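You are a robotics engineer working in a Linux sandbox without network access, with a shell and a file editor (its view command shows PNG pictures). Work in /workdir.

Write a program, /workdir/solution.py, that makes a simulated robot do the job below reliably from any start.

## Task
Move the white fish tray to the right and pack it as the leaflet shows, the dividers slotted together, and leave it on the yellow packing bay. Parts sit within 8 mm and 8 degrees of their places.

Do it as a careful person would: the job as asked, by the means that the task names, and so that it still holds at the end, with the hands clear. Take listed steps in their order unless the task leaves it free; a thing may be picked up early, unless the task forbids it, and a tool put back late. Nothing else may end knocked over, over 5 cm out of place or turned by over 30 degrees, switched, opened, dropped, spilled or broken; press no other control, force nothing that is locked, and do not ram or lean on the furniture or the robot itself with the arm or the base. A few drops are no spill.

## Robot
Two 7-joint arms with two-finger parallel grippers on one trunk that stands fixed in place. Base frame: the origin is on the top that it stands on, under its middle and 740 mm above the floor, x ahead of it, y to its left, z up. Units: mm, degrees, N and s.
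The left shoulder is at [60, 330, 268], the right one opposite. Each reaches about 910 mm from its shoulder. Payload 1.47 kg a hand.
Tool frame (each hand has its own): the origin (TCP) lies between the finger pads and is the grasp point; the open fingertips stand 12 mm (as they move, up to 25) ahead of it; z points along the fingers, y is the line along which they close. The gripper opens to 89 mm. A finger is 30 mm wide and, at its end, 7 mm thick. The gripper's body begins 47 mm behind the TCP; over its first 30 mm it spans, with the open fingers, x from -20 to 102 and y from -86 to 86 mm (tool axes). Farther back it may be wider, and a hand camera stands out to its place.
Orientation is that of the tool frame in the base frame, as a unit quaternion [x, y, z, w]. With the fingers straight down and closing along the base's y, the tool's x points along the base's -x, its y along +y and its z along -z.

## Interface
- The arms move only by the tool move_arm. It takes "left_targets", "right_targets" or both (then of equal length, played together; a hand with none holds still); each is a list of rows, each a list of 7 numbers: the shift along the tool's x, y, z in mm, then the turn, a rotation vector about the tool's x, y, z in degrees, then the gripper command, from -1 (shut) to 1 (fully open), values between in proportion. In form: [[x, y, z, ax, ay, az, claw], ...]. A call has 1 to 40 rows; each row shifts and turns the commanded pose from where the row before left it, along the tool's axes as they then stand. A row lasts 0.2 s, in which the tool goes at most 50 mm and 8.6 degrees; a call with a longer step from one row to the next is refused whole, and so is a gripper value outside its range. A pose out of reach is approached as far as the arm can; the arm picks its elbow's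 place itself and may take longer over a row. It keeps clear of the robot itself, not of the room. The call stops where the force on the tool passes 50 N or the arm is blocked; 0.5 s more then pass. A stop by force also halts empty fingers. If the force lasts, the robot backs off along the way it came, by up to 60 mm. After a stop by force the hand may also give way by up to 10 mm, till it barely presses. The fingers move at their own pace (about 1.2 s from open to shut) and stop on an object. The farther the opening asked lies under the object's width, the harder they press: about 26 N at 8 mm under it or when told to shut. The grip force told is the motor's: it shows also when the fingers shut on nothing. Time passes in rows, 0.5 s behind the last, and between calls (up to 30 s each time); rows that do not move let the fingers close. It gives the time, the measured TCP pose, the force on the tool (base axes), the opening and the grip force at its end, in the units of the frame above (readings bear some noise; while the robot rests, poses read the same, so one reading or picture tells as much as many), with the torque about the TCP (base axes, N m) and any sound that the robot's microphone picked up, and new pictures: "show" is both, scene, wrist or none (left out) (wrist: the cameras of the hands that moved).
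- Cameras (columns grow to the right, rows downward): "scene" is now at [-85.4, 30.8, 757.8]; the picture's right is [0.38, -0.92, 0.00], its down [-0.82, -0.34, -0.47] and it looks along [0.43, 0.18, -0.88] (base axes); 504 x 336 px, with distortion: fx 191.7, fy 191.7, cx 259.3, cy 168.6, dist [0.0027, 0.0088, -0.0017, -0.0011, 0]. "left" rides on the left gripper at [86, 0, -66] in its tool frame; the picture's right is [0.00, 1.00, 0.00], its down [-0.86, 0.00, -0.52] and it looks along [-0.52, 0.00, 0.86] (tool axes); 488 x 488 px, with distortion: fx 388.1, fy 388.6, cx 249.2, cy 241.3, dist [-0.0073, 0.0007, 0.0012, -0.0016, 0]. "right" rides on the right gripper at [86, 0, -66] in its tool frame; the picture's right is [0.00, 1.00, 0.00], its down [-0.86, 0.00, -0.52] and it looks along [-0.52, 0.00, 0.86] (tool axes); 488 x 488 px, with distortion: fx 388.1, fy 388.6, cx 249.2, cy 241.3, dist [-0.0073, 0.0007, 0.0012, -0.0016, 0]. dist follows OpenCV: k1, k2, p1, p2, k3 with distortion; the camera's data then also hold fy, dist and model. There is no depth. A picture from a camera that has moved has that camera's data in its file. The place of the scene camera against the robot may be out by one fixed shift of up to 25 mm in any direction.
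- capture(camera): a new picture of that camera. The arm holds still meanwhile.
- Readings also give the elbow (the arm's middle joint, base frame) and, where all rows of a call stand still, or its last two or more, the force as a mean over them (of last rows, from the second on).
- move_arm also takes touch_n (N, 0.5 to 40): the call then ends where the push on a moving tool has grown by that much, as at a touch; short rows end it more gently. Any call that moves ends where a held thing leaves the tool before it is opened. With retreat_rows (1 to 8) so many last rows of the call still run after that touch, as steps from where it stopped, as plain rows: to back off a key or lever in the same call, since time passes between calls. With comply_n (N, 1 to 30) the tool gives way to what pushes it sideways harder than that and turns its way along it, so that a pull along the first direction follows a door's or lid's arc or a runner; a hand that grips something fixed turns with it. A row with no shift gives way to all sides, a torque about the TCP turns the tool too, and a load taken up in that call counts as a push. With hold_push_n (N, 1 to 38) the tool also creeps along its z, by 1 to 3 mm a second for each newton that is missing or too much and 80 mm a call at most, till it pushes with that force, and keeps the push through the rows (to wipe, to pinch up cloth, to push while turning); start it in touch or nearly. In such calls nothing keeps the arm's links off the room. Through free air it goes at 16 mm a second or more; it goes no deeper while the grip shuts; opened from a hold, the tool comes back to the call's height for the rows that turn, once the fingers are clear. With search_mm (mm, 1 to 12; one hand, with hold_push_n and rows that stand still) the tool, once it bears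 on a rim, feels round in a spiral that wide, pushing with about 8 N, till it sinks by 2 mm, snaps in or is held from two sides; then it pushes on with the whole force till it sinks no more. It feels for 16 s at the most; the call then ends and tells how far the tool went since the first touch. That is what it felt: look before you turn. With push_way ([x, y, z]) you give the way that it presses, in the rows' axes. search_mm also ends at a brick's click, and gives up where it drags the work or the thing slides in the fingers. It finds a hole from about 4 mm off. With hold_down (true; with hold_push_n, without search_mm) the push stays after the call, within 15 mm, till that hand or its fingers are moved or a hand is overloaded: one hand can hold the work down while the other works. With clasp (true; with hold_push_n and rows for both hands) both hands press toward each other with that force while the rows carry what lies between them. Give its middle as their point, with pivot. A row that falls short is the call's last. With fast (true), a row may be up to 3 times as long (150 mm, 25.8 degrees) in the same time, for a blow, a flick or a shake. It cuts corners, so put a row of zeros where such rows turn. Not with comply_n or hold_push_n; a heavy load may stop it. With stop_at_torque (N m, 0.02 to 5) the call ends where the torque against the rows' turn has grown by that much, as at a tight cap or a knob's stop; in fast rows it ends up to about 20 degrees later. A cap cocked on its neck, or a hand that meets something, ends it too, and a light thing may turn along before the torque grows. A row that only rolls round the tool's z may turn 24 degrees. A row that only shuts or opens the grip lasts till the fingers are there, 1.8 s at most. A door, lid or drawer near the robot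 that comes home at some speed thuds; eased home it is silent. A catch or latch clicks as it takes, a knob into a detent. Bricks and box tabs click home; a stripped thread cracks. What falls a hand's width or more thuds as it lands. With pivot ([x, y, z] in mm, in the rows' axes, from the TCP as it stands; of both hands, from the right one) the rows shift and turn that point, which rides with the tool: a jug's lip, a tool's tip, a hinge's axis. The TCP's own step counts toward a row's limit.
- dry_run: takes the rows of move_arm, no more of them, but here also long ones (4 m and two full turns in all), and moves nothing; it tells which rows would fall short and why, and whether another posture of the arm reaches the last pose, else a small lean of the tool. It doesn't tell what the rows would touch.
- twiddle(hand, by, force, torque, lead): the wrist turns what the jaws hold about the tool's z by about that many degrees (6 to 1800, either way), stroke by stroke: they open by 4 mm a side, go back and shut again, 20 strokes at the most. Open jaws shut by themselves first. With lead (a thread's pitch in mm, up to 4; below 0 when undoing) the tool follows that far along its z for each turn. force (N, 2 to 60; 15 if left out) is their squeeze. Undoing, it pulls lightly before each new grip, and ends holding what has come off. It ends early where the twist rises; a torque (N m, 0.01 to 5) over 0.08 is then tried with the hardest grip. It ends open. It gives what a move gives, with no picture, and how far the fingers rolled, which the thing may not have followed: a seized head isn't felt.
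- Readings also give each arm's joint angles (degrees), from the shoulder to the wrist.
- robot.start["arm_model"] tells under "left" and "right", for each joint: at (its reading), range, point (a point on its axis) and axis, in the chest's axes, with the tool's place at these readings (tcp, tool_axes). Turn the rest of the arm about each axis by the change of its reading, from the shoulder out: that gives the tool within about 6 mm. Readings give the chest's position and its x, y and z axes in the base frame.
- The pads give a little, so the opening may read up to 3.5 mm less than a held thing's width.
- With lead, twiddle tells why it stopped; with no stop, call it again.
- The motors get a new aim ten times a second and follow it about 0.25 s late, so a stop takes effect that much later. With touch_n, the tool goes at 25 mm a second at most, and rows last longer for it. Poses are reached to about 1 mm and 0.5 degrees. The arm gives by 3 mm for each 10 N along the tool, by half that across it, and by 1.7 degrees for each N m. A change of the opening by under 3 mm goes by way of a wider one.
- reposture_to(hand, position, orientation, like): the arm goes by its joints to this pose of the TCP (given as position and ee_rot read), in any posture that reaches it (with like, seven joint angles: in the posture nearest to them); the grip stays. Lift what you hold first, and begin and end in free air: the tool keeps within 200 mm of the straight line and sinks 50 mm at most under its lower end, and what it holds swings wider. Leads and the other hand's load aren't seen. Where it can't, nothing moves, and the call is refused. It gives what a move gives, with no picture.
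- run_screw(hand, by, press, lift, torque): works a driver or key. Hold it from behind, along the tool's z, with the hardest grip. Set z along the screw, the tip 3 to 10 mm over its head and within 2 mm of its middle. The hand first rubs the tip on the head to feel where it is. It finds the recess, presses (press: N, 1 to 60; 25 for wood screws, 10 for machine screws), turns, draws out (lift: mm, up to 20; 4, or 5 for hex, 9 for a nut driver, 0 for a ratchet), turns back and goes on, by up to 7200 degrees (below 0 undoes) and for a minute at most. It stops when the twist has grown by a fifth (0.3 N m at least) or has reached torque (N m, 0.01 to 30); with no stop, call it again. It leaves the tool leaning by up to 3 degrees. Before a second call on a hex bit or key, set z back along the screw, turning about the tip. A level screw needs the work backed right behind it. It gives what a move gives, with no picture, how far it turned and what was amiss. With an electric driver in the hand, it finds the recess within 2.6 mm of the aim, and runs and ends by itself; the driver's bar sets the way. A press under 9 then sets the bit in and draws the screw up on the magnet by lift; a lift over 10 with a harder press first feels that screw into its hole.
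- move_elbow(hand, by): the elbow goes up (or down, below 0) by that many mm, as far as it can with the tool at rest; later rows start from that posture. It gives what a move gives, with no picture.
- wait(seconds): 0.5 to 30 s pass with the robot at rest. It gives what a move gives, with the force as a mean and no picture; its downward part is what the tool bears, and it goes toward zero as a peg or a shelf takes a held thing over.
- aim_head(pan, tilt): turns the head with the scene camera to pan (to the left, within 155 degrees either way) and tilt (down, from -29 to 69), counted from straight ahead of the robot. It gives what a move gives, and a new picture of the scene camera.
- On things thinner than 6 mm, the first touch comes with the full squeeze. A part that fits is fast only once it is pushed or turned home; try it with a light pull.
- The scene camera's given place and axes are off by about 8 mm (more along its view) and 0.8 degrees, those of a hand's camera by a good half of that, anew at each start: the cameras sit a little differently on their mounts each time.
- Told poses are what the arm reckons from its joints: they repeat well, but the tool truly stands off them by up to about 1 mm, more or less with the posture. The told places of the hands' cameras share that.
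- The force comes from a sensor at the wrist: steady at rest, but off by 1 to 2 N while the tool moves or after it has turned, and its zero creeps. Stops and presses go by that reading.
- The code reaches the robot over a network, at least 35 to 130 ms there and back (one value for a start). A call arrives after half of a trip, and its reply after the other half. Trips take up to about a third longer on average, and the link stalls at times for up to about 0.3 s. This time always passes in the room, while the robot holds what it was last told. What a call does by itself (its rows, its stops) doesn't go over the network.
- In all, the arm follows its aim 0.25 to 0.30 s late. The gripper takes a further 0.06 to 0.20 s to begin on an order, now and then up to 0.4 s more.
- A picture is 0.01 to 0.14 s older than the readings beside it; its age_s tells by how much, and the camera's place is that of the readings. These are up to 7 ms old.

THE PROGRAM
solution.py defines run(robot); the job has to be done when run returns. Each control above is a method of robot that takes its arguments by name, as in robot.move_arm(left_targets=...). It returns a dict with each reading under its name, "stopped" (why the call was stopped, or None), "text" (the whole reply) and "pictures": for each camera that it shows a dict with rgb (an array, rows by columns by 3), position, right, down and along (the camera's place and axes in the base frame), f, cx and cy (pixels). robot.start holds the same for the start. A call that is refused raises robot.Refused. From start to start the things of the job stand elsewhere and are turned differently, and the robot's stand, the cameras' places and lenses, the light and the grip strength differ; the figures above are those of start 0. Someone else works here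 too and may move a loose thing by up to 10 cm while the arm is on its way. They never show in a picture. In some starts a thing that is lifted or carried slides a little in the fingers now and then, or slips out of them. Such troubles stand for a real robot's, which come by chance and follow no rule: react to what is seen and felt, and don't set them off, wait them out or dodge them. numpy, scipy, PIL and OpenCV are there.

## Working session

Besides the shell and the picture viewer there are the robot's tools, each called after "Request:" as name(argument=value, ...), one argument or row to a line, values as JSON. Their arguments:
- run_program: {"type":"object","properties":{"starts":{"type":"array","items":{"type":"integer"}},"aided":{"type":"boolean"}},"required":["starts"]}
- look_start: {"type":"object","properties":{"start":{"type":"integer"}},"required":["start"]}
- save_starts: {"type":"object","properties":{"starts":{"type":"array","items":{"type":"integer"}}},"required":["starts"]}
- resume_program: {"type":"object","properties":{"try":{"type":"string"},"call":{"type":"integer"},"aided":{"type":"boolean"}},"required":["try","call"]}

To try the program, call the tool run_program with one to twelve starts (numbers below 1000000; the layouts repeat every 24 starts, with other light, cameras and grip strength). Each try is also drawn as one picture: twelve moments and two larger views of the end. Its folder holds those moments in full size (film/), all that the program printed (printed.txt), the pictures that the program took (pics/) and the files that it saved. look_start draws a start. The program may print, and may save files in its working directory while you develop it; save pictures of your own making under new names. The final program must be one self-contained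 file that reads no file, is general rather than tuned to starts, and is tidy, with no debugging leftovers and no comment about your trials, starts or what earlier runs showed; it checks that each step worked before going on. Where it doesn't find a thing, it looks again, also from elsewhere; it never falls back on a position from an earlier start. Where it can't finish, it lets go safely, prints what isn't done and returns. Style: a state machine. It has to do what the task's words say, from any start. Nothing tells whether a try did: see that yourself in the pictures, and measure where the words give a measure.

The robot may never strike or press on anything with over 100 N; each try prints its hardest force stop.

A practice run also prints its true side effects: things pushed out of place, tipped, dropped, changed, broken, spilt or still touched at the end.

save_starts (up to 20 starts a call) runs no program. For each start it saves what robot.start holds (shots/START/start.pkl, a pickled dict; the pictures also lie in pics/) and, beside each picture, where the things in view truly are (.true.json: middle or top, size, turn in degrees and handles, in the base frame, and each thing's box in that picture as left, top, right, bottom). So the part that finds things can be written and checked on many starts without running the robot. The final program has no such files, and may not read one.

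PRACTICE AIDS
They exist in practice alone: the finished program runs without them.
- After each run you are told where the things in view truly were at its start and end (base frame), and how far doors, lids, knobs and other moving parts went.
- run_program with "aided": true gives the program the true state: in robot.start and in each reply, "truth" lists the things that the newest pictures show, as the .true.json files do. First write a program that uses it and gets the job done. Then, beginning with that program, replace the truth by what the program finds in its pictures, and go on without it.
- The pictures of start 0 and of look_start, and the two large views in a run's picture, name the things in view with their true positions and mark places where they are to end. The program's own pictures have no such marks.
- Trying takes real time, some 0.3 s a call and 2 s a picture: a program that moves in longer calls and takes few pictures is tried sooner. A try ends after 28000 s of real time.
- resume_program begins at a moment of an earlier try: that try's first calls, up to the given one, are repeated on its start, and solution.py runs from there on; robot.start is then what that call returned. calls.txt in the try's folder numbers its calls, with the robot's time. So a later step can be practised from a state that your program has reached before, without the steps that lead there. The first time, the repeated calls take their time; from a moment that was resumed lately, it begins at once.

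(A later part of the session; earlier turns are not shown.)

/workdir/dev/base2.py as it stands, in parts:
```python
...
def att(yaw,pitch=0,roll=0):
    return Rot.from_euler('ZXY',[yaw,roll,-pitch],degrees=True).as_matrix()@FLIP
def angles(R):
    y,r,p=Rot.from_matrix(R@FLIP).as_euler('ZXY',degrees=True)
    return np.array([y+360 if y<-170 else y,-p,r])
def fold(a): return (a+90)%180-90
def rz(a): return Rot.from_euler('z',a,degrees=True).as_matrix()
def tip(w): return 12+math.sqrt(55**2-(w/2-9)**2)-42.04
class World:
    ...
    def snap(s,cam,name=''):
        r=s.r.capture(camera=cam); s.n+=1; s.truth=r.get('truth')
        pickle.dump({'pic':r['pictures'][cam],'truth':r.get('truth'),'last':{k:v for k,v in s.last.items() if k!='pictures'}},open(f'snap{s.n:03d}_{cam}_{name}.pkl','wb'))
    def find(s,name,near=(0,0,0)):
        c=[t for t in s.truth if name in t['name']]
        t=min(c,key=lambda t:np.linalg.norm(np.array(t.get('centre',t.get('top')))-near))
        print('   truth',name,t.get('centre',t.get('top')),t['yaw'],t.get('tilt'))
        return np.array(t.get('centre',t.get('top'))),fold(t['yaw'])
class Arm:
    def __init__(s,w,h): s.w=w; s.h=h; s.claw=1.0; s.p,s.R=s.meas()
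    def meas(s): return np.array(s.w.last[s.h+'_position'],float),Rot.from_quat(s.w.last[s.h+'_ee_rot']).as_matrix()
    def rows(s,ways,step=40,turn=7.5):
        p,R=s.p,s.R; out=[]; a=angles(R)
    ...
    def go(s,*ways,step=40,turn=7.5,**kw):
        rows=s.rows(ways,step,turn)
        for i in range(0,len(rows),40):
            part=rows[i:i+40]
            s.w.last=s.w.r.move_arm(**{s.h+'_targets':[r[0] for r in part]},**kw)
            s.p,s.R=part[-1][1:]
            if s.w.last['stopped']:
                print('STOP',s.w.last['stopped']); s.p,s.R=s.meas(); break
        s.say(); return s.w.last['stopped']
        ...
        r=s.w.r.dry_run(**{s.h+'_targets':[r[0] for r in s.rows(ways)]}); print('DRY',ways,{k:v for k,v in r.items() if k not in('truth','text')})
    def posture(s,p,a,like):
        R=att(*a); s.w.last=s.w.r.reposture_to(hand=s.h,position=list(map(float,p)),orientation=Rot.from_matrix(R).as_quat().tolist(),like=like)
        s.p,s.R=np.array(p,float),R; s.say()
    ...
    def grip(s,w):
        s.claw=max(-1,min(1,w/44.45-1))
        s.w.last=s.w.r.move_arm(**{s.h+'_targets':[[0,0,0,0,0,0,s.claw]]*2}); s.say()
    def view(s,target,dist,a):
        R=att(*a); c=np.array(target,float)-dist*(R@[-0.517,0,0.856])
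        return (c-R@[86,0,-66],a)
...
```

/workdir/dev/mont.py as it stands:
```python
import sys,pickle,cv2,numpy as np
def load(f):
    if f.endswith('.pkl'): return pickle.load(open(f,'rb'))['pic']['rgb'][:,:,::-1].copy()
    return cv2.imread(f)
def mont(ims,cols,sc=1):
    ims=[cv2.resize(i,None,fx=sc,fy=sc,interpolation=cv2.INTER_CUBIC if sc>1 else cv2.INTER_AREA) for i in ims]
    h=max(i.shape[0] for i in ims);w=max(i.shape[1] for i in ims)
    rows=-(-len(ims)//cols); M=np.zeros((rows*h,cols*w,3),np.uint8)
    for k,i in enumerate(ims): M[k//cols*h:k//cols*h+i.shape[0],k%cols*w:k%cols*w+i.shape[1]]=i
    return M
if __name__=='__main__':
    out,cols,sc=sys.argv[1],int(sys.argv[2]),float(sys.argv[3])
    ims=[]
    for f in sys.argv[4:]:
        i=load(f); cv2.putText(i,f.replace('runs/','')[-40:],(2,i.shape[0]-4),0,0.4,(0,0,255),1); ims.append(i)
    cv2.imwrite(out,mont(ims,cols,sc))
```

Request:
run_program(
  starts=[1],
  aided=true,
)

```text
start 1: the program ran to its end; ended at 327 s after 179 calls; force stops 0; side effects: none; picture: runs/006_start1/film.png
truly, at the start (base frame, mm): yellow packing bay top [315.0, 275.0, 0.0], turned 90.0 degrees; white fish tray middle [288.0, -43.0, 55.0], turned -164.0 degrees; long divider middle [335.0, 471.0, 41.0], turned -180.0 degrees; short divider middle [335.0, 505.0, 41.0], turned -180.0 degrees; short divider middle [335.0, 539.0, 41.0], turned -180.0 degrees; salmon portion middle [451.0, 602.0, 15.0], turned 175.0 degrees; cod portion middle [337.0, 719.0, 15.0], turned 175.0 degrees; small ice pack middle [461.0, 693.0, 12.0], turned 174.0 degrees; salmon portion middle [189.0, 593.0, 15.0], turned -169.0 degrees; cod portion middle [317.0, 635.0, 15.0], turned 177.0 degrees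; small ice pack middle [212.0, 726.0, 12.0], turned -175.0 degrees; leaflet middle [1.0, 631.0, 133.0], turned 88.0 degrees
truly, at the end (base frame, mm): yellow packing bay top [315.0, 275.0, 0.0], turned 90.0 degrees; white fish tray middle [417.0, 107.0, 55.0], turned -166.0 degrees; long divider middle [336.0, 471.0, 41.0], turned -180.0 degrees; short divider middle [278.0, 471.0, 41.0], turned -90.0 degrees; short divider middle [395.0, 367.0, 56.0], turned -90.0 degrees; salmon portion middle [290.0, 131.0, 36.0], turned -166.0 degrees; cod portion middle [519.0, 190.0, 36.0], turned -164.0 degrees; small ice pack middle [407.0, 150.0, 33.0], turned -167.0 degrees; salmon portion middle [542.0, 83.0, 36.0], turned -166.0 degrees; cod portion middle [317.0, 26.0, 36.0], turned -166.0 degrees; small ice pack middle [431.0, 54.0, 33.0], turned -164.0 degrees
20.] 
left 296.5 [516.1 189.   77.4] [14.3  0.2  0.4] err [0.  0.5 0.6] [-0.  -0.1 -0.1] F [0.1, -0.5, -0.4] w 59.7 0.0 j [ 55.  18. -39. 126.  17.  41.  19.] 
   truth cod [519.0, 190.0, 36.0] -164.0 0
left 298.6 [516.2 187.6 200. ] [14.3  0.2  0.4] err [0.2 0.1 0.7] [-0.  -0.  -0.2] F [-0.2, -0.7, 0.2] w 59.7 0.0 j [ 58.   4. -42. 118.   3.  59.  29.] 
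left 301.8 [380. 620. 360.] [-0. 31.  0.] err [-0.5  1.1 -0.9] [-0.2 -0.  -0.2] F [1.4, -1.5, 0.0] w 88.8 0.1 j [ 31. -62. -54. 126. -41.  68. -11.] 
   truth cod [317.0, 635.0, 15.0] 177.0 0
left 304.0 [317.  635.  108.9] [ -3. -15.   0.] err [-0.5  0.1 -0.8] [ 0.  -0.4 -0.2] F [-0.1, 0.5, -0.2] w 75.9 0.0 j [ 56. -41. -92. 128. -52.  76. -10.] 
   truth cod [317.0, 635.0, 15.0] 177.0 0
left 305.9 [320.9 634.8  38.9] [ -3. -15.   0.] err [-0.1 -0.1 -1.3] [ 0.  -0.3 -0.2] F [0.0, 0.4, 0.1] w 75.9 0.1 j [  65.  -45. -106.  129.  -59.   69.   -5.] 
left 308.0 [320.9 634.8  38.9] [ -3. -15.   0.] err [-0.2 -0.1 -1.2] [ 0.  -0.3 -0.2] F [-0.2, 0.8, 0.2] w 52.1 27.3 j [  65.  -45. -105.  129.  -59.   69.   -5.] 
left 309.9 [320.9 634.8 180. ] [ -3. -15.   0.] err [-0.7 -0.2 -0.9] [ 0.  -0.3 -0.2] F [0.1, 0.2, -1.7] w 52.1 27.0 j [ 51. -38. -82. 123. -44.  84. -14.] 
   truth cod [317.0, 635.0, 15.0] 177.0 0
left 315.7 [319.6  27.3 155. ] [ 14. -15.   0.] err [ 1.2 -0.6  1.5] [-0.  -0.3 -0.6] F [-0.1, 0.6, -2.0] w 52.1 27.8 j [ 74.  -2. -31. 131.  14.  60.  49.] 
   truth cod [317.0, 26.0, 133.0] -166.0 0
STOP stopped in row 23 (left hand): the force on the tool changed by as much as was asked; the commanded pose now lies on the row's line, as far along as the tool got
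left 321.1 [320.6  27.2  74.8] [ 14.  -15.3  -0.4] err [0. 0. 0.] [0. 0. 0.] F [-0.3, 0.0, -1.2] w 52.1 27.1 j [ 77.   9. -34. 135.  24.  48.  40.] 
   truth cod [317.0, 26.0, 133.0] -166.0 0
left 321.9 [320.6  27.2  78.8] [ 14.  -15.3  -0.4] err [-0.6  0.   0.6] [-0. -0. -0.] F [0.3, 0.0, -1.5] w 52.1 27.3 j [ 77.   8. -34. 135.  24.  49.  40.] 
left 323.2 [320.6  27.2  78.8] [ 14.  -15.3  -0.4] err [-0.4 -0.2  0.3] [-0. -0. -0.] F [0.2, -0.1, -0.5] w 59.1 0.0 j [ 77.   8. -34. 135.  24.  49.  40.] 
   truth cod [317.0, 26.0, 36.0] -166.0 0
left 325.3 [319.6  27.3 200. ] [ 14.  -15.3  -0.4] err [-0.4 -0.3 -0.4] [ 0.  -0.  -0.1] F [0.1, -0.4, -0.2] w 59.1 0.0 j [ 76.  -7. -32. 128.  10.  66.  53.] 
left 327.3 [419.4 107.  401. ] [-0. 25.  0.] err [-1.3 -1.4  1.4] [0.4 0.2 0. ] F [1.6, -1.9, -0.1] w 88.8 0.0 j [ 72. -29. -23. 120. -31.  72.  56.]
```

```bash
cd /workdir; head -62 runs/006_start1/printed.txt | sed 's/  */ /g; s/\. / /g; s/the commanded pose.*//' | cut -c1-190
```

```text
 truth bay [315.0, 275.0, 0.0] 90.0 None
 truth tray [288.0, -43.0, 55.0] -164.0 0
left 6.0 [380 620 360.] [-0 31 0.] err [ 0.8 0.2 -0.9] [-0.2 -0.1 0.1] F [-5.9, -10.0, -1.5] w 88.8 0.1 j [-39 -25 -12 128 22 58 -59.] 
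right 7.2 [463.1 4.4 380 ] [180 0.1 0 ] err [-0.4 0.1 -0.9] [ 0 -0 0.] F [0.0, 0.0, -0.3] w 88.8 0.1 j [ 31 11 11 79 -2 90 -139.] 
right 11.1 [ 420 -200 380.] [-0 -0 0.] err [-0.2 -0.4 0.4] [0 0.1 0.3] F [0.9, 0.0, 0.7] w 88.8 0.1 j [ 18 -18 1 110 0 88 19.] 
left 13.6 [316.2 275 381.1] [-0 25 0.] err [-0.1 0.3 -1.6] [0 0.1 0.2] F [-6.8, -9.4, -1.4] w 88.8 0.0 j [-34 -72 21 143 30 83 -20.] 
left 16.8 [336 394 276.4] [80 -0 0.] err [ 0.3 0.1 -0.5] [0.1 0 0 ] F [-5.9, -6.2, -1.1] w 88.8 0.0 j [-72 -56 40 140 32 88 33.] 
left 21.9 [336 156 276.4] [-80 -0 0.] err [ 0.4 0.4 -0.7] [-0 -0.2 0 ] F [-5.8, -6.1, -0.5] w 88.8 0.2 j [-18 -40 39 135 24 79 -72.] 
left 24.9 [568.9 395 182.2] [-0 -0 0.] err [-0.1 0.6 -1.8] [ 0.1 -0.3 -0.2] F [-7.5, -8.0, -0.7] w 88.8 0.0 j [-49 15 45 111 -12 59 2.] 
left 28.2 [380 620 360.] [-0 -0 0.] err [ 0.3 0.1 -0.5] [ 0 -0.2 0 ] F [-7.8, -8.4, -1.0] w 88.8 0.0 j [-72 -10 27 105 4 84 -46.] 
right 30.1 [287.1 -43 416.2] [-0 25 0.] err [-0.1 0.3 -0.8] [0 0.1 0.2] F [0.9, -0.2, 0.8] w 88.8 0.0 j [ 25 -37 27 122 -3 75 50.] 
right 32.7 [349.4 275 379.5] [-0 20 0.] err [-1.1 -8.4 1.9] [-0.1 0.2 0.1] F [0.9, -0.7, 0.7] w 88.8 0.0 j [ 65 52 39 20 -53 106 72.] 
right 35.5 [328.6 352 311.8] [80 10 0.] err [ 2.5 -26.1 15.1] [-18.2 2.5 0 ] F [0.8, 0.1, 0.5] w 88.8 0.0 j [ 59 57 48 23 -43 94 14.] 
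right 40.4 [350.9 176.3 303.8] [-70 5 0.] err [-54.1 -23.3 7.6] [-18.7 -2.2 1.3] F [0.9, -0.1, 0.6] w 88.8 0.1 j [ 36 16 35 86 -11 83 160.] 
right 43.2 [344.3 -43 391.7] [-0 15 0.] err [-124.2 -14.1 -2.7] [-18.2 0.1 2.7] F [0.8, 0.1, 0.9] w 88.8 0.0 j [ 37 -38 22 123 -0 86 74.] 
 truth tray [288.0, -43.0, 55.0] -164.0 0
right 45.3 [ 322.5 -163.2 166 ] [16 -0 0.] err [-158.1 9 -8.6] [-18.4 0.7 2.5] F [0.7, 0.0, 0.6] w 88.8 0.0 j [ 50 -61 9 172 10 66 53.] 
 truth tray [288.0, -43.0, 55.0] -164.0 0
right 47.1 [ 322.5 -163.2 96 ] [16 -0 0.] err [-153.9 14.8 4.3] [-18.3 1.1 1.9] F [1.7, -6.4, 27.8] w 83.2 0.0 j [ 51 -50 12 178 12 50 53.] 
right 52.9 [ 322.5 -163.2 96 ] [16 -0 0.] err [-155.5 12.5 -5 ] [-18.5 1 2.3] F [0.9, 0.6, 7.1] w 35.3 14.6 j [ 51 -50 12 180 13 48 53.] 
STOP stopped in row 3 (right hand): the held thing left the tool; 
right 54.3 [ 166.6 -151.4 99.9] [-2.5 0.9 2.3] err [0 0 0.] [0 0 0.] F [0.8, -0.9, 5.0] w 30.4 12.9 j [ 51 -52 12 179 13 51 53.] 
 truth tray [277.0, -4.0, 54.0] -161.0 0
STOP stopped in row 15 (right hand): the held thing left the tool; 
right 57.9 [ 340.9 -149.4 106.3] [-2.3 0.6 2 ] err [0 0 0.] [0 0 0.] F [0.6, 0.0, 0.3] w 30.4 11.8 j [ 32 -16 -0 156 2 38 33.] 
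right 71.2 [326 150 108.] [-2.3 0.6 2 ] err [2.7 1.4 2.2] [ 0 0 -0.] F [0.1, 0.5, 0.2] w 30.4 11.9 j [ 48 22 14 109 -7 47 68.] 
right 72.6 [326 150 96.] [-2.3 0.6 2 ] err [3.2 1.2 2.1] [ 0 0 -0.] F [0.2, 0.0, 0.0] w 30.4 12.2 j [ 48 24 14 110 -7 46 68.] 
right 74.0 [326 150 96.] [-2.3 0.6 2 ] err [3.2 1.2 2.1] [ 0 0 -0.] F [0.2, -0.1, 0.0] w 70.3 0.1 j [ 48 24 14 110 -7 46 68.] 
right 75.2 [326 150 196.] [-2.3 0.6 2 ] err [2.5 0.5 2.6] [ 0 0 -0.] F [0.0, 0.3, -0.1] w 70.0 0.1 j [ 47 16 15 103 -4 60 66.] 
right 77.6 [329.4 275 401 ] [-0 25 0.] err [ 2.3 -2.7 -3.5] [-0.1 -0.8 0.1] F [-0.1, 0.2, 0.0] w 88.8 0.0 j [ 73 49 9 21 -32 103 70.] 
 truth tray [416.0, 107.0, 55.0] -166.0 0
right 81.1 [ 420 -200 380.] [-0 -0 0.] err [ 1.9 -2.4 -4.6] [-0 -0.3 0.1] F [0.3, 0.2, -0.1] w 88.8 0.0 j [ 29 -18 -8 110 -2 87 22.] 
left 84.3 [331.5 275 420.9] [-0 25 0.] err [0.7 1.3 0.5] [ 0.2 -0.4 -0 ] F [-6.2, -9.1, -1.2] w 88.8 0.0 j [-52 -71 24 132 38 94 -30.] 
 truth tray [416.0, 107.0, 55.0] -166.0 0
 truth long [335.0, 471.0, 41.0] -180.0 0
left 86.6 [360.7 471 272 ] [-0 15 0.] err [-0.5 1.1 -0.6] [-0.2 -0.2 0.1] F [-7.2, -8.5, -1.0] w 88.8 0.0 j [-64 -45 26 146 31 67 -53.] 
 truth long [335.0, 471.0, 41.0] -180.0 0
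left 88.1 [335 471 126.] [-0 -0 0.] err [-0.6 1.2 -0.1] [ 0 -0.1 -0.2] F [-7.1, -8.2, -1.6] w 27.1 0.0 j [-69 -30 43 156 27 50 -48.] 
 truth long [335.0, 471.0, 41.0] -180.0 0
left 89.9 [335 471 76.] [-0 -0 0.] err [-0.8 1.2 0.2] [ 0 -0.1 -0.2] F [-7.5, -7.9, -0.8] w 27.1 0.1 j [-72 -20 48 160 25 37 -46.] 
left 91.5 [335 471 76.] [-0 -0 0.] err [-0.7 1.2 0.2] [ 0 0 -0.2] F [-7.4, -8.2, -1.3] w 4.0 25.1 j [-72 -20 48 160 25 37 -46.] 
STOP stopped in row 7 (left hand): the held thing left the tool; 
left 93.6 [335.3 472.1 192.6] [-0.1 0.3 0.1] err [0 0 0.] [0 0 0.] F [-7.7, -7.9, -0.9] w 0.0 21.8 j [-68 -38 37 150 24 64 -48.] 
 truth long [336.0, 471.0, 41.0] 180.0 0
left 97.5 [416 107 190.] [14 -0 0.] err [-1.1 -0.8 -1.6] [0.1 0 0.1] F [-7.5, -8.7, -1.1] w 0.0 22.0 j [-58 -50 75 127 49 76 8.] 
 truth long [336.0, 471.0, 41.0] 180.0 0
left 100.5 [416 107 135.] [14 -0 0.] err [-1 -0.5 -1.6] [0.1 0 0 ] F [0.3, 0.4, 0.0] w 0.0 22.0 j [-61 -51 83 131 55 69 6.] 
left 104.6 [416 107 86.] [14 -0 0.] err [-1.1 -0.6 -2.1] [ 0.1 0.1 -0 ] F [0.1, 0.0, 0.0] w 0.0 22.0 j [-65 -51 92 134 60 63 4.] 
left 106.0 [416 107 86.] [14 -0 0.] err [-1.3 -0.4 -1.8] [ 0.1 0.1 -0 ] F [0.2, 0.3, 0.0] w 24.1 0.2 j [-65 -51 92 134 60 63 4.] 
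left 108.6 [416 107 200.] [14 -0 0.] err [-1.8 -1 -2.3] [ 0.1 -0.2 -0.1] F [-0.1, -0.1, -0.4] w 24.1 0.1 j [-58 -50 74 126 49 78 8.] 
left 110.0 [466.7 107 317.5] [-0 15 0.] err [-1.2 -1.2 -1.4] [ 0 -0.3 0 ] F [0.5, -1.0, -0.2] w 88.8 0.1 j [-56 -48 64 117 43 75 -3.] 
 truth long [336.0, 471.0, 41.0] 180.0 0
 truth long [336.0, 471.0, 41.0] 180.0 0
 truth short [335.0, 539.0, 41.0] -180.0 0
left 114.0 [360.7 539 272 ] [-0 15 0.] err [-0.6 -1.1 -2.1] [ 0 -0.1 0 ] F [0.7, -1.0, 0.1] w 88.8 0.0 j [-64 -33 20 142 25 62 -56.] 
 truth short [335.0, 539.0, 41.0] -180.0 0
left 115.5 [335 539 126.] [-0 -0 0.] err [-1.1 -2.4 -2.4] [ 0 -0.1 -0.2] F [-0.5, -0.6, -0.1] w 26.4 0.2 j [-69 -18 33 151 14 45 -48.] 
 truth short [335.0, 539.0, 41.0] -180.0 0
left 118.0 [335 539 76.] [-0 -0 0.] err [-1.5 -0.8 -2.5] [ 0 0 -0.1] F [0.1, -0.4, -0.4] w 26.4 0.0 j [-71 -8 34 154 9 33 -44.] 
left 119.8 [335 539 76.] [-0 -0 0.] err [-1.6 -0.8 -2.7] [ 0 0 -0.1] F [0.1, -0.3, -0.3] w 4.0 25.6 j [-71 -8 34 154 9 33 -44.] 
left 121.9 [335 539 215.] [-0 -0 0.] err [-1.4 -0.5 -2.3] [ 0 0 -0.1] F [-0.2, -0.5, -0.6] w 4.0 25.1 j [-70 -27 29 142 15 63 -50.] 
 truth short [335.0, 539.0, 180.0] -180.0 0
```

```bash
cd /workdir && tail -n +63 runs/006_start1/printed.txt | sed 's/  */ /g; s/\. / /g; s/the commanded pose.*//; s/err .* F/F/; s/ j .*//' | grep -A2 -E "STOP" | cut -c1-130; cd runs/006_start1; python3 ../../dev/mont.py ../../pics/a.png 4 0.9 snap00[1-8]* $(ls snap*ice_pre* | head -1) $(ls snap*ice_above* | head -1) $(ls snap*cod_above* | head -1) $(ls snap*salmon_above* | tail -1) $(ls snap*cod_pre* | head -1) $(ls snap*long_pre* | head -1) $(ls snap*short_above* | tail -1) snap*end*
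```

```text
STOP stopped in row 11 (left hand): the force on the tool changed by as much as was asked; 
left 128.2 [393.2 470.5 143.1] [89.8 0.1 0.1] F [-0.1, -0.3, 0.6] w 4.0 25.0
STOP stopped in row 3 (left hand): the force on the tool changed by as much as was asked; 
left 129.4 [393.3 471 143.1] [89.8 0.1 0.1] F [0.1, 0.4, 1.2] w 4.0 25.5
left 130.8 [393.3 471 143.1] [89.8 0.1 0.1] F [0.0, 0.5, 0.1] w 24.1 0.0
--
STOP stopped in row 14 (left hand): the force on the tool changed by as much as was asked; 
left 155.0 [275.9 470.1 100.9] [90.1 -0.3 0 ] F [-0.5, -0.2, 0.4] w 4.0 25.6
left 156.4 [275.9 470.1 100.9] [90.1 -0.3 0 ] F [0.2, -0.3, 0.8] w 24.1 0.3
--
STOP stopped in row 22 (left hand): the force on the tool changed by as much as was asked; 
left 186.4 [430 53.7 74.5] [14 0.1 0.2] F [-0.1, -0.4, -1.2] w 54.1 27.3
 truth ice [430.0, 54.0, 132.0] -166.0 0
--
STOP stopped in row 23 (left hand): the force on the tool changed by as much as was asked; 
left 214.8 [402.3 158.8 73.2] [14.3 -0.1 -0.2] F [0.0, 0.2, -1.0] w 54.1 27.2
 truth ice [404.0, 160.0, 134.0] -166.0 0
--
STOP stopped in row 24 (left hand): the force on the tool changed by as much as was asked; 
left 241.5 [543.3 83.2 72.4] [13.9 0.1 -0.1] F [-0.1, -0.2, -1.2] w 52.1 27.2
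 truth salmon [541.0, 83.0, 127.0] -166.0 0
--
STOP stopped in row 23 (left hand): the force on the tool changed by as much as was asked; 
left 267.5 [293.8 131.7 75.3] [ 13.8 -15.1 -0 ] F [-0.2, 0.1, -0.6] w 52.1 27.5
 truth salmon [290.0, 132.0, 130.0] -166.0 0
--
STOP stopped in row 23 (left hand): the force on the tool changed by as much as was asked; 
left 294.2 [516.1 189 73.4] [14.3 0.2 0.4] F [-0.4, -0.4, -0.8] w 52.1 27.4
 truth cod [519.0, 191.0, 129.0] -166.0 0
--
STOP stopped in row 23 (left hand): the force on the tool changed by as much as was asked; 
left 321.1 [320.6 27.2 74.8] [ 14 -15.3 -0.4] F [-0.3, 0.0, -1.2] w 52.1 27.1
 truth cod [317.0, 26.0, 133.0] -166.0 0
```

View /workdir/pics/a.png

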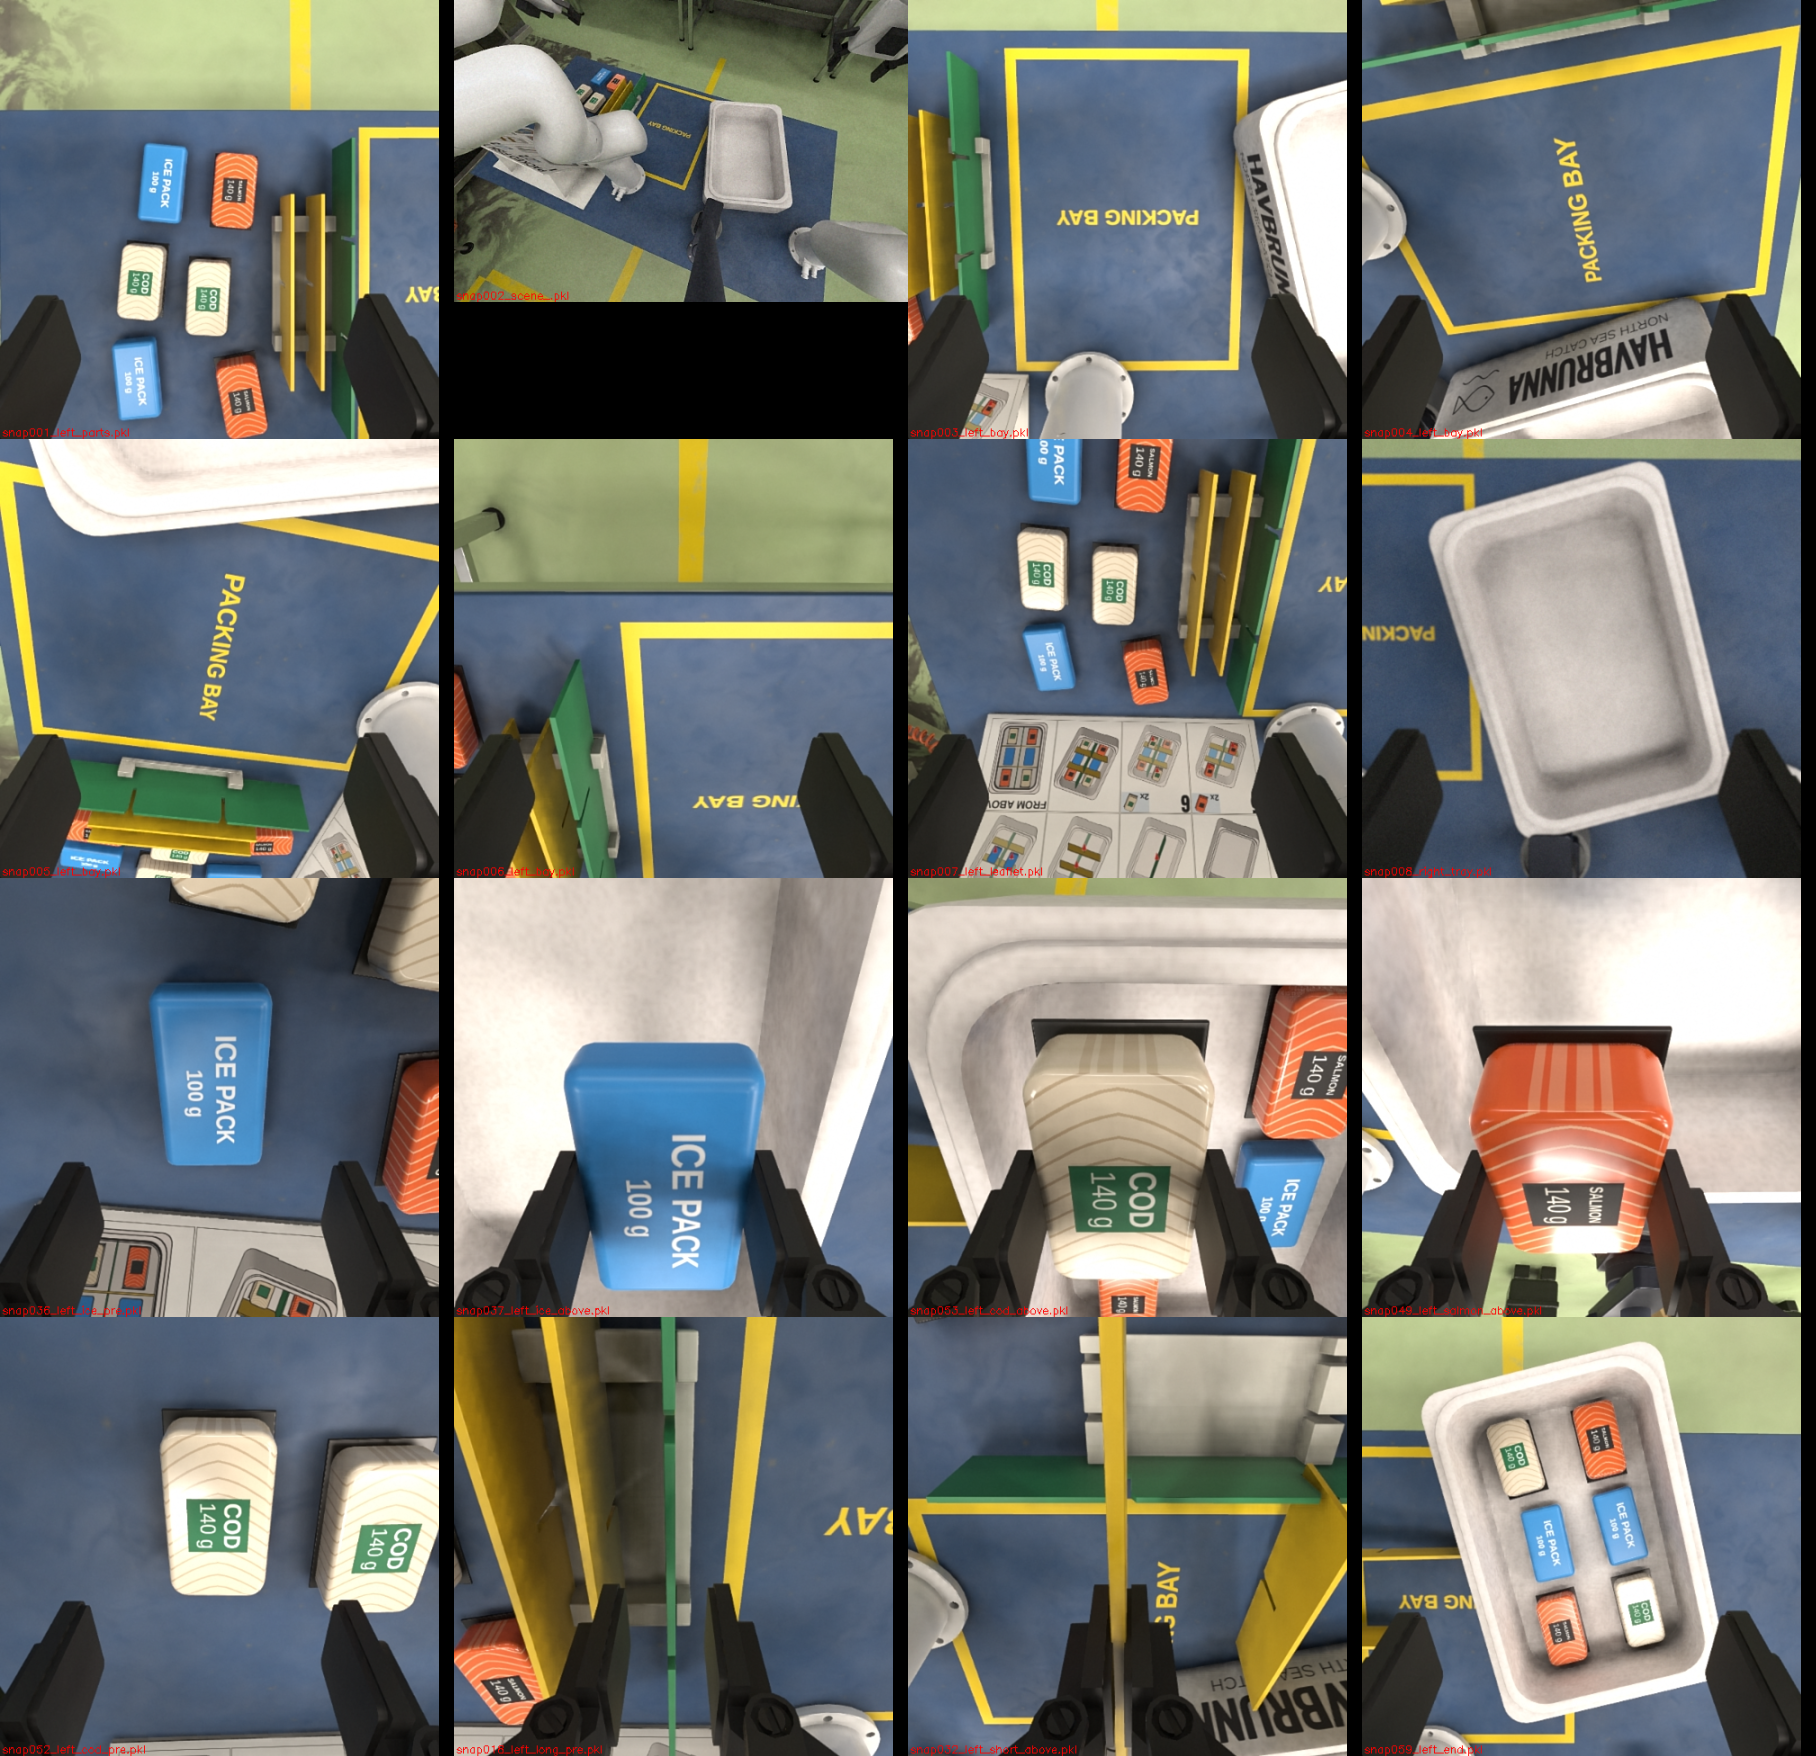

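```bash
cd /workdir && python3 - <<'E'
s=open('dev/base2.py').read()
s=s.replace("        rows=s.rows(ways,step,turn)\n        for i in range(0,len(rows),40):","        s.p,s.R=s.meas()\n        rows=s.rows(ways,step,turn)\n        for i in range(0,len(rows),40):")
s=s.replace("s.p,s.R=s.meas(); break","break")
s=s.replace("    def posture(s,p,a,like):\n","""    def posture(s,p,a):
        sg=-1 if s.h=='left' else 1
        az=math.degrees(math.atan2(p[1]+sg*330,p[0]-60)); like=[sg*az,-15,0,120,0,75,sg*(az-a[0])]
""")
s=s.replace("    def view(s,","""    def inhand(s,name):
        p,R=s.meas()
        c=[t for t in s.w.truth if name in t['name']]
        t=min(c,key=lambda t:np.linalg.norm(np.array(t['centre'])-p))
        print('   INHAND',name,np.round(R.T@(t['centre']-p),1),round(fold(t['yaw']-angles(R)[0]),1),t['tilt'],t['foot_top_z'],t['centre'])
    def view(s,""")
open('dev/base2.py','w').write(s)
E
cat > dev/proto.py <<'E'
def run(robot):
    w=World(robot); L=Arm(w,'left'); R=Arm(w,'right'); Z=np.array([0,0,1.])
    bay,_=w.find('bay'); tray,ty=w.find('tray')
    home=bay+[20,330,380]
    L.go(([*L.p[:2],400],None)); L.posture([400,620,360],(0,0)); w.snap('left','leaflet')
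    R.go(([*R.p[:2],330],None)); R.posture([380,-300,330],(0,))
    for t,d,a in [(bay,480,(0,20)),(bay,400,(80,0)),(bay,400,(-80,0))]:
        L.go(L.view(t,d,a)); w.snap('left','bay')
    L.go(L.view(tray,520,(20,20))); w.snap('left','tray')
    L.go(L.view(bay,540,(60,15)))
    for attempt in range(3):
        tray,ty=w.find('tray')
        g=tray*[1,1,0]+rz(ty)@[0,-125,96]
        R.go((g+90*Z,(ty,))); w.snap('right','traypre')
        tray,ty=w.find('tray');g=tray*[1,1,0]+rz(ty)@[0,-125,96]
        R.go((g+70*Z,(ty,)),(g,(ty,)),step=20); R.grip(0)
        goal=np.array([max(bay[0],326),bay[1],0]); e=goal+[0,-125,96]
        lost=R.go((g+12*Z,(ty,)),([e[0]+15,g[1],108],(ty,)),([e[0]+15,(g[1]+e[1])/2,108],(0,)),(e+[15,-10,12],(0,)),step=15,turn=3)
        w.snap('left','trayheld'); R.inhand('tray')
        lost=lost or R.go((e+[0,0,12],(0,)),(e,(0,)),step=4,touch_n=6)
        R.grip(70); R.go((R.meas()[0]+100*Z,None)); R.claw=1
        if not lost or 'left the' not in lost: break
    R.go(([380,-300,330],(0,)))
    L.go(L.view(goal,520,(0,20))); w.snap('left','trayon'); tray,ty=w.find('tray'); tray[2]=0
    ok=True
    for name,off,yaw in [('long',0,0),('short',58.4,90),('short',-58.4,90)]:
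        L.posture(home-[0,100,0],(0,25)); w.snap('left',name+'_over')
        c,y=w.find(name,bay+[20,220,0])
        L.claw=-0.4
        L.go((c+95*Z,(y,))); w.snap('left',name+'_pre')
        c,y=w.find(name,c)
        L.go((c+85*Z,(y,)),(c+33*Z,(y,)),step=15); L.grip(0)
        e=tray+rz(ty)@[off,0,0]
        if name=='short': e=lc*[1,1,0]+rz(ly)@[off,0,0]; a=(ly+yaw,)
        else: a=(ty,)
        lost=L.go(([*c[:2],200],(y,)),(e+200*Z,a),(e+188*Z,a),step=25); w.snap('left',name+'_above'); L.inhand(name)
        if lost: break
        R.go(R.view(e+130*Z,300,(-55,-15))); w.snap('right',name+'_side'); R.go(([420,-150,300],(-40,0))); L.inhand(name)
        L.go((e+168*Z,a),step=5,touch_n=4)
        L.go((e+164*Z,a),step=5)
        L.go((e+162*Z,a),(e+84*Z,a),step=3,touch_n=5)
        L.grip(24); L.go((L.meas()[0]+70*Z,a),step=20); L.claw=1
        L.go(L.view(tray,420,(0,15))); w.snap('left',name+'_done'); w.find(name,e); lc,ly=w.find('long',e)
    for name,H,cx,cy in [('ice',24,0,-1),('ice',24,0,1),('salmon',30,1,-1),('salmon',30,-1,1),('cod',30,1,1),('cod',30,-1,-1)]:
        L.posture(home,(0,28)); w.snap('left','parts')
        c,y=w.find(name,bay+[-100*cx,450,0])
        pitch=-15 if cx<0 else 0
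        g=np.array([*c[:2],H-12+tip(54)])
        L.claw=0.7
        L.go((g+80*Z,(y,pitch))); w.snap('left',name+'_pre')
        c,y=w.find(name,c); g[:2]=c[:2]
        g[:2]-=(att(y,pitch)@[0,0,15])[:2]
        L.go((g+70*Z,(y,pitch)),(g,(y,pitch)),step=15); L.grip(0)
        e=tray+rz(ty)@[116.7*cx,52*cy,0]; e[:2]-=(att(ty,pitch)@[0,0,15])[:2]; a=(ty,pitch)
        lost=L.go(([*g[:2],165],(y,pitch)),(e+165*Z,a),(e+150*Z,a),step=25); w.snap('left',name+'_above'); L.inhand(name)
        if not lost:
            L.go((e+145*Z,a),(e+(g[2]+20)*Z,a),step=5,touch_n=3)
            L.go((L.meas()[0]+3*Z,a))
            L.grip(w.last['left_gripper_width']+6); w.snap('left',name+'_released'); L.inhand(name)
        L.go(([*L.meas()[0][:2],220],None),step=30)
    L.claw=1
    L.go(L.view(tray,500,(0,20))); w.snap('left','end')
E
cat dev/base2.py dev/proto.py > solution.py
```

```text
(no output)
```

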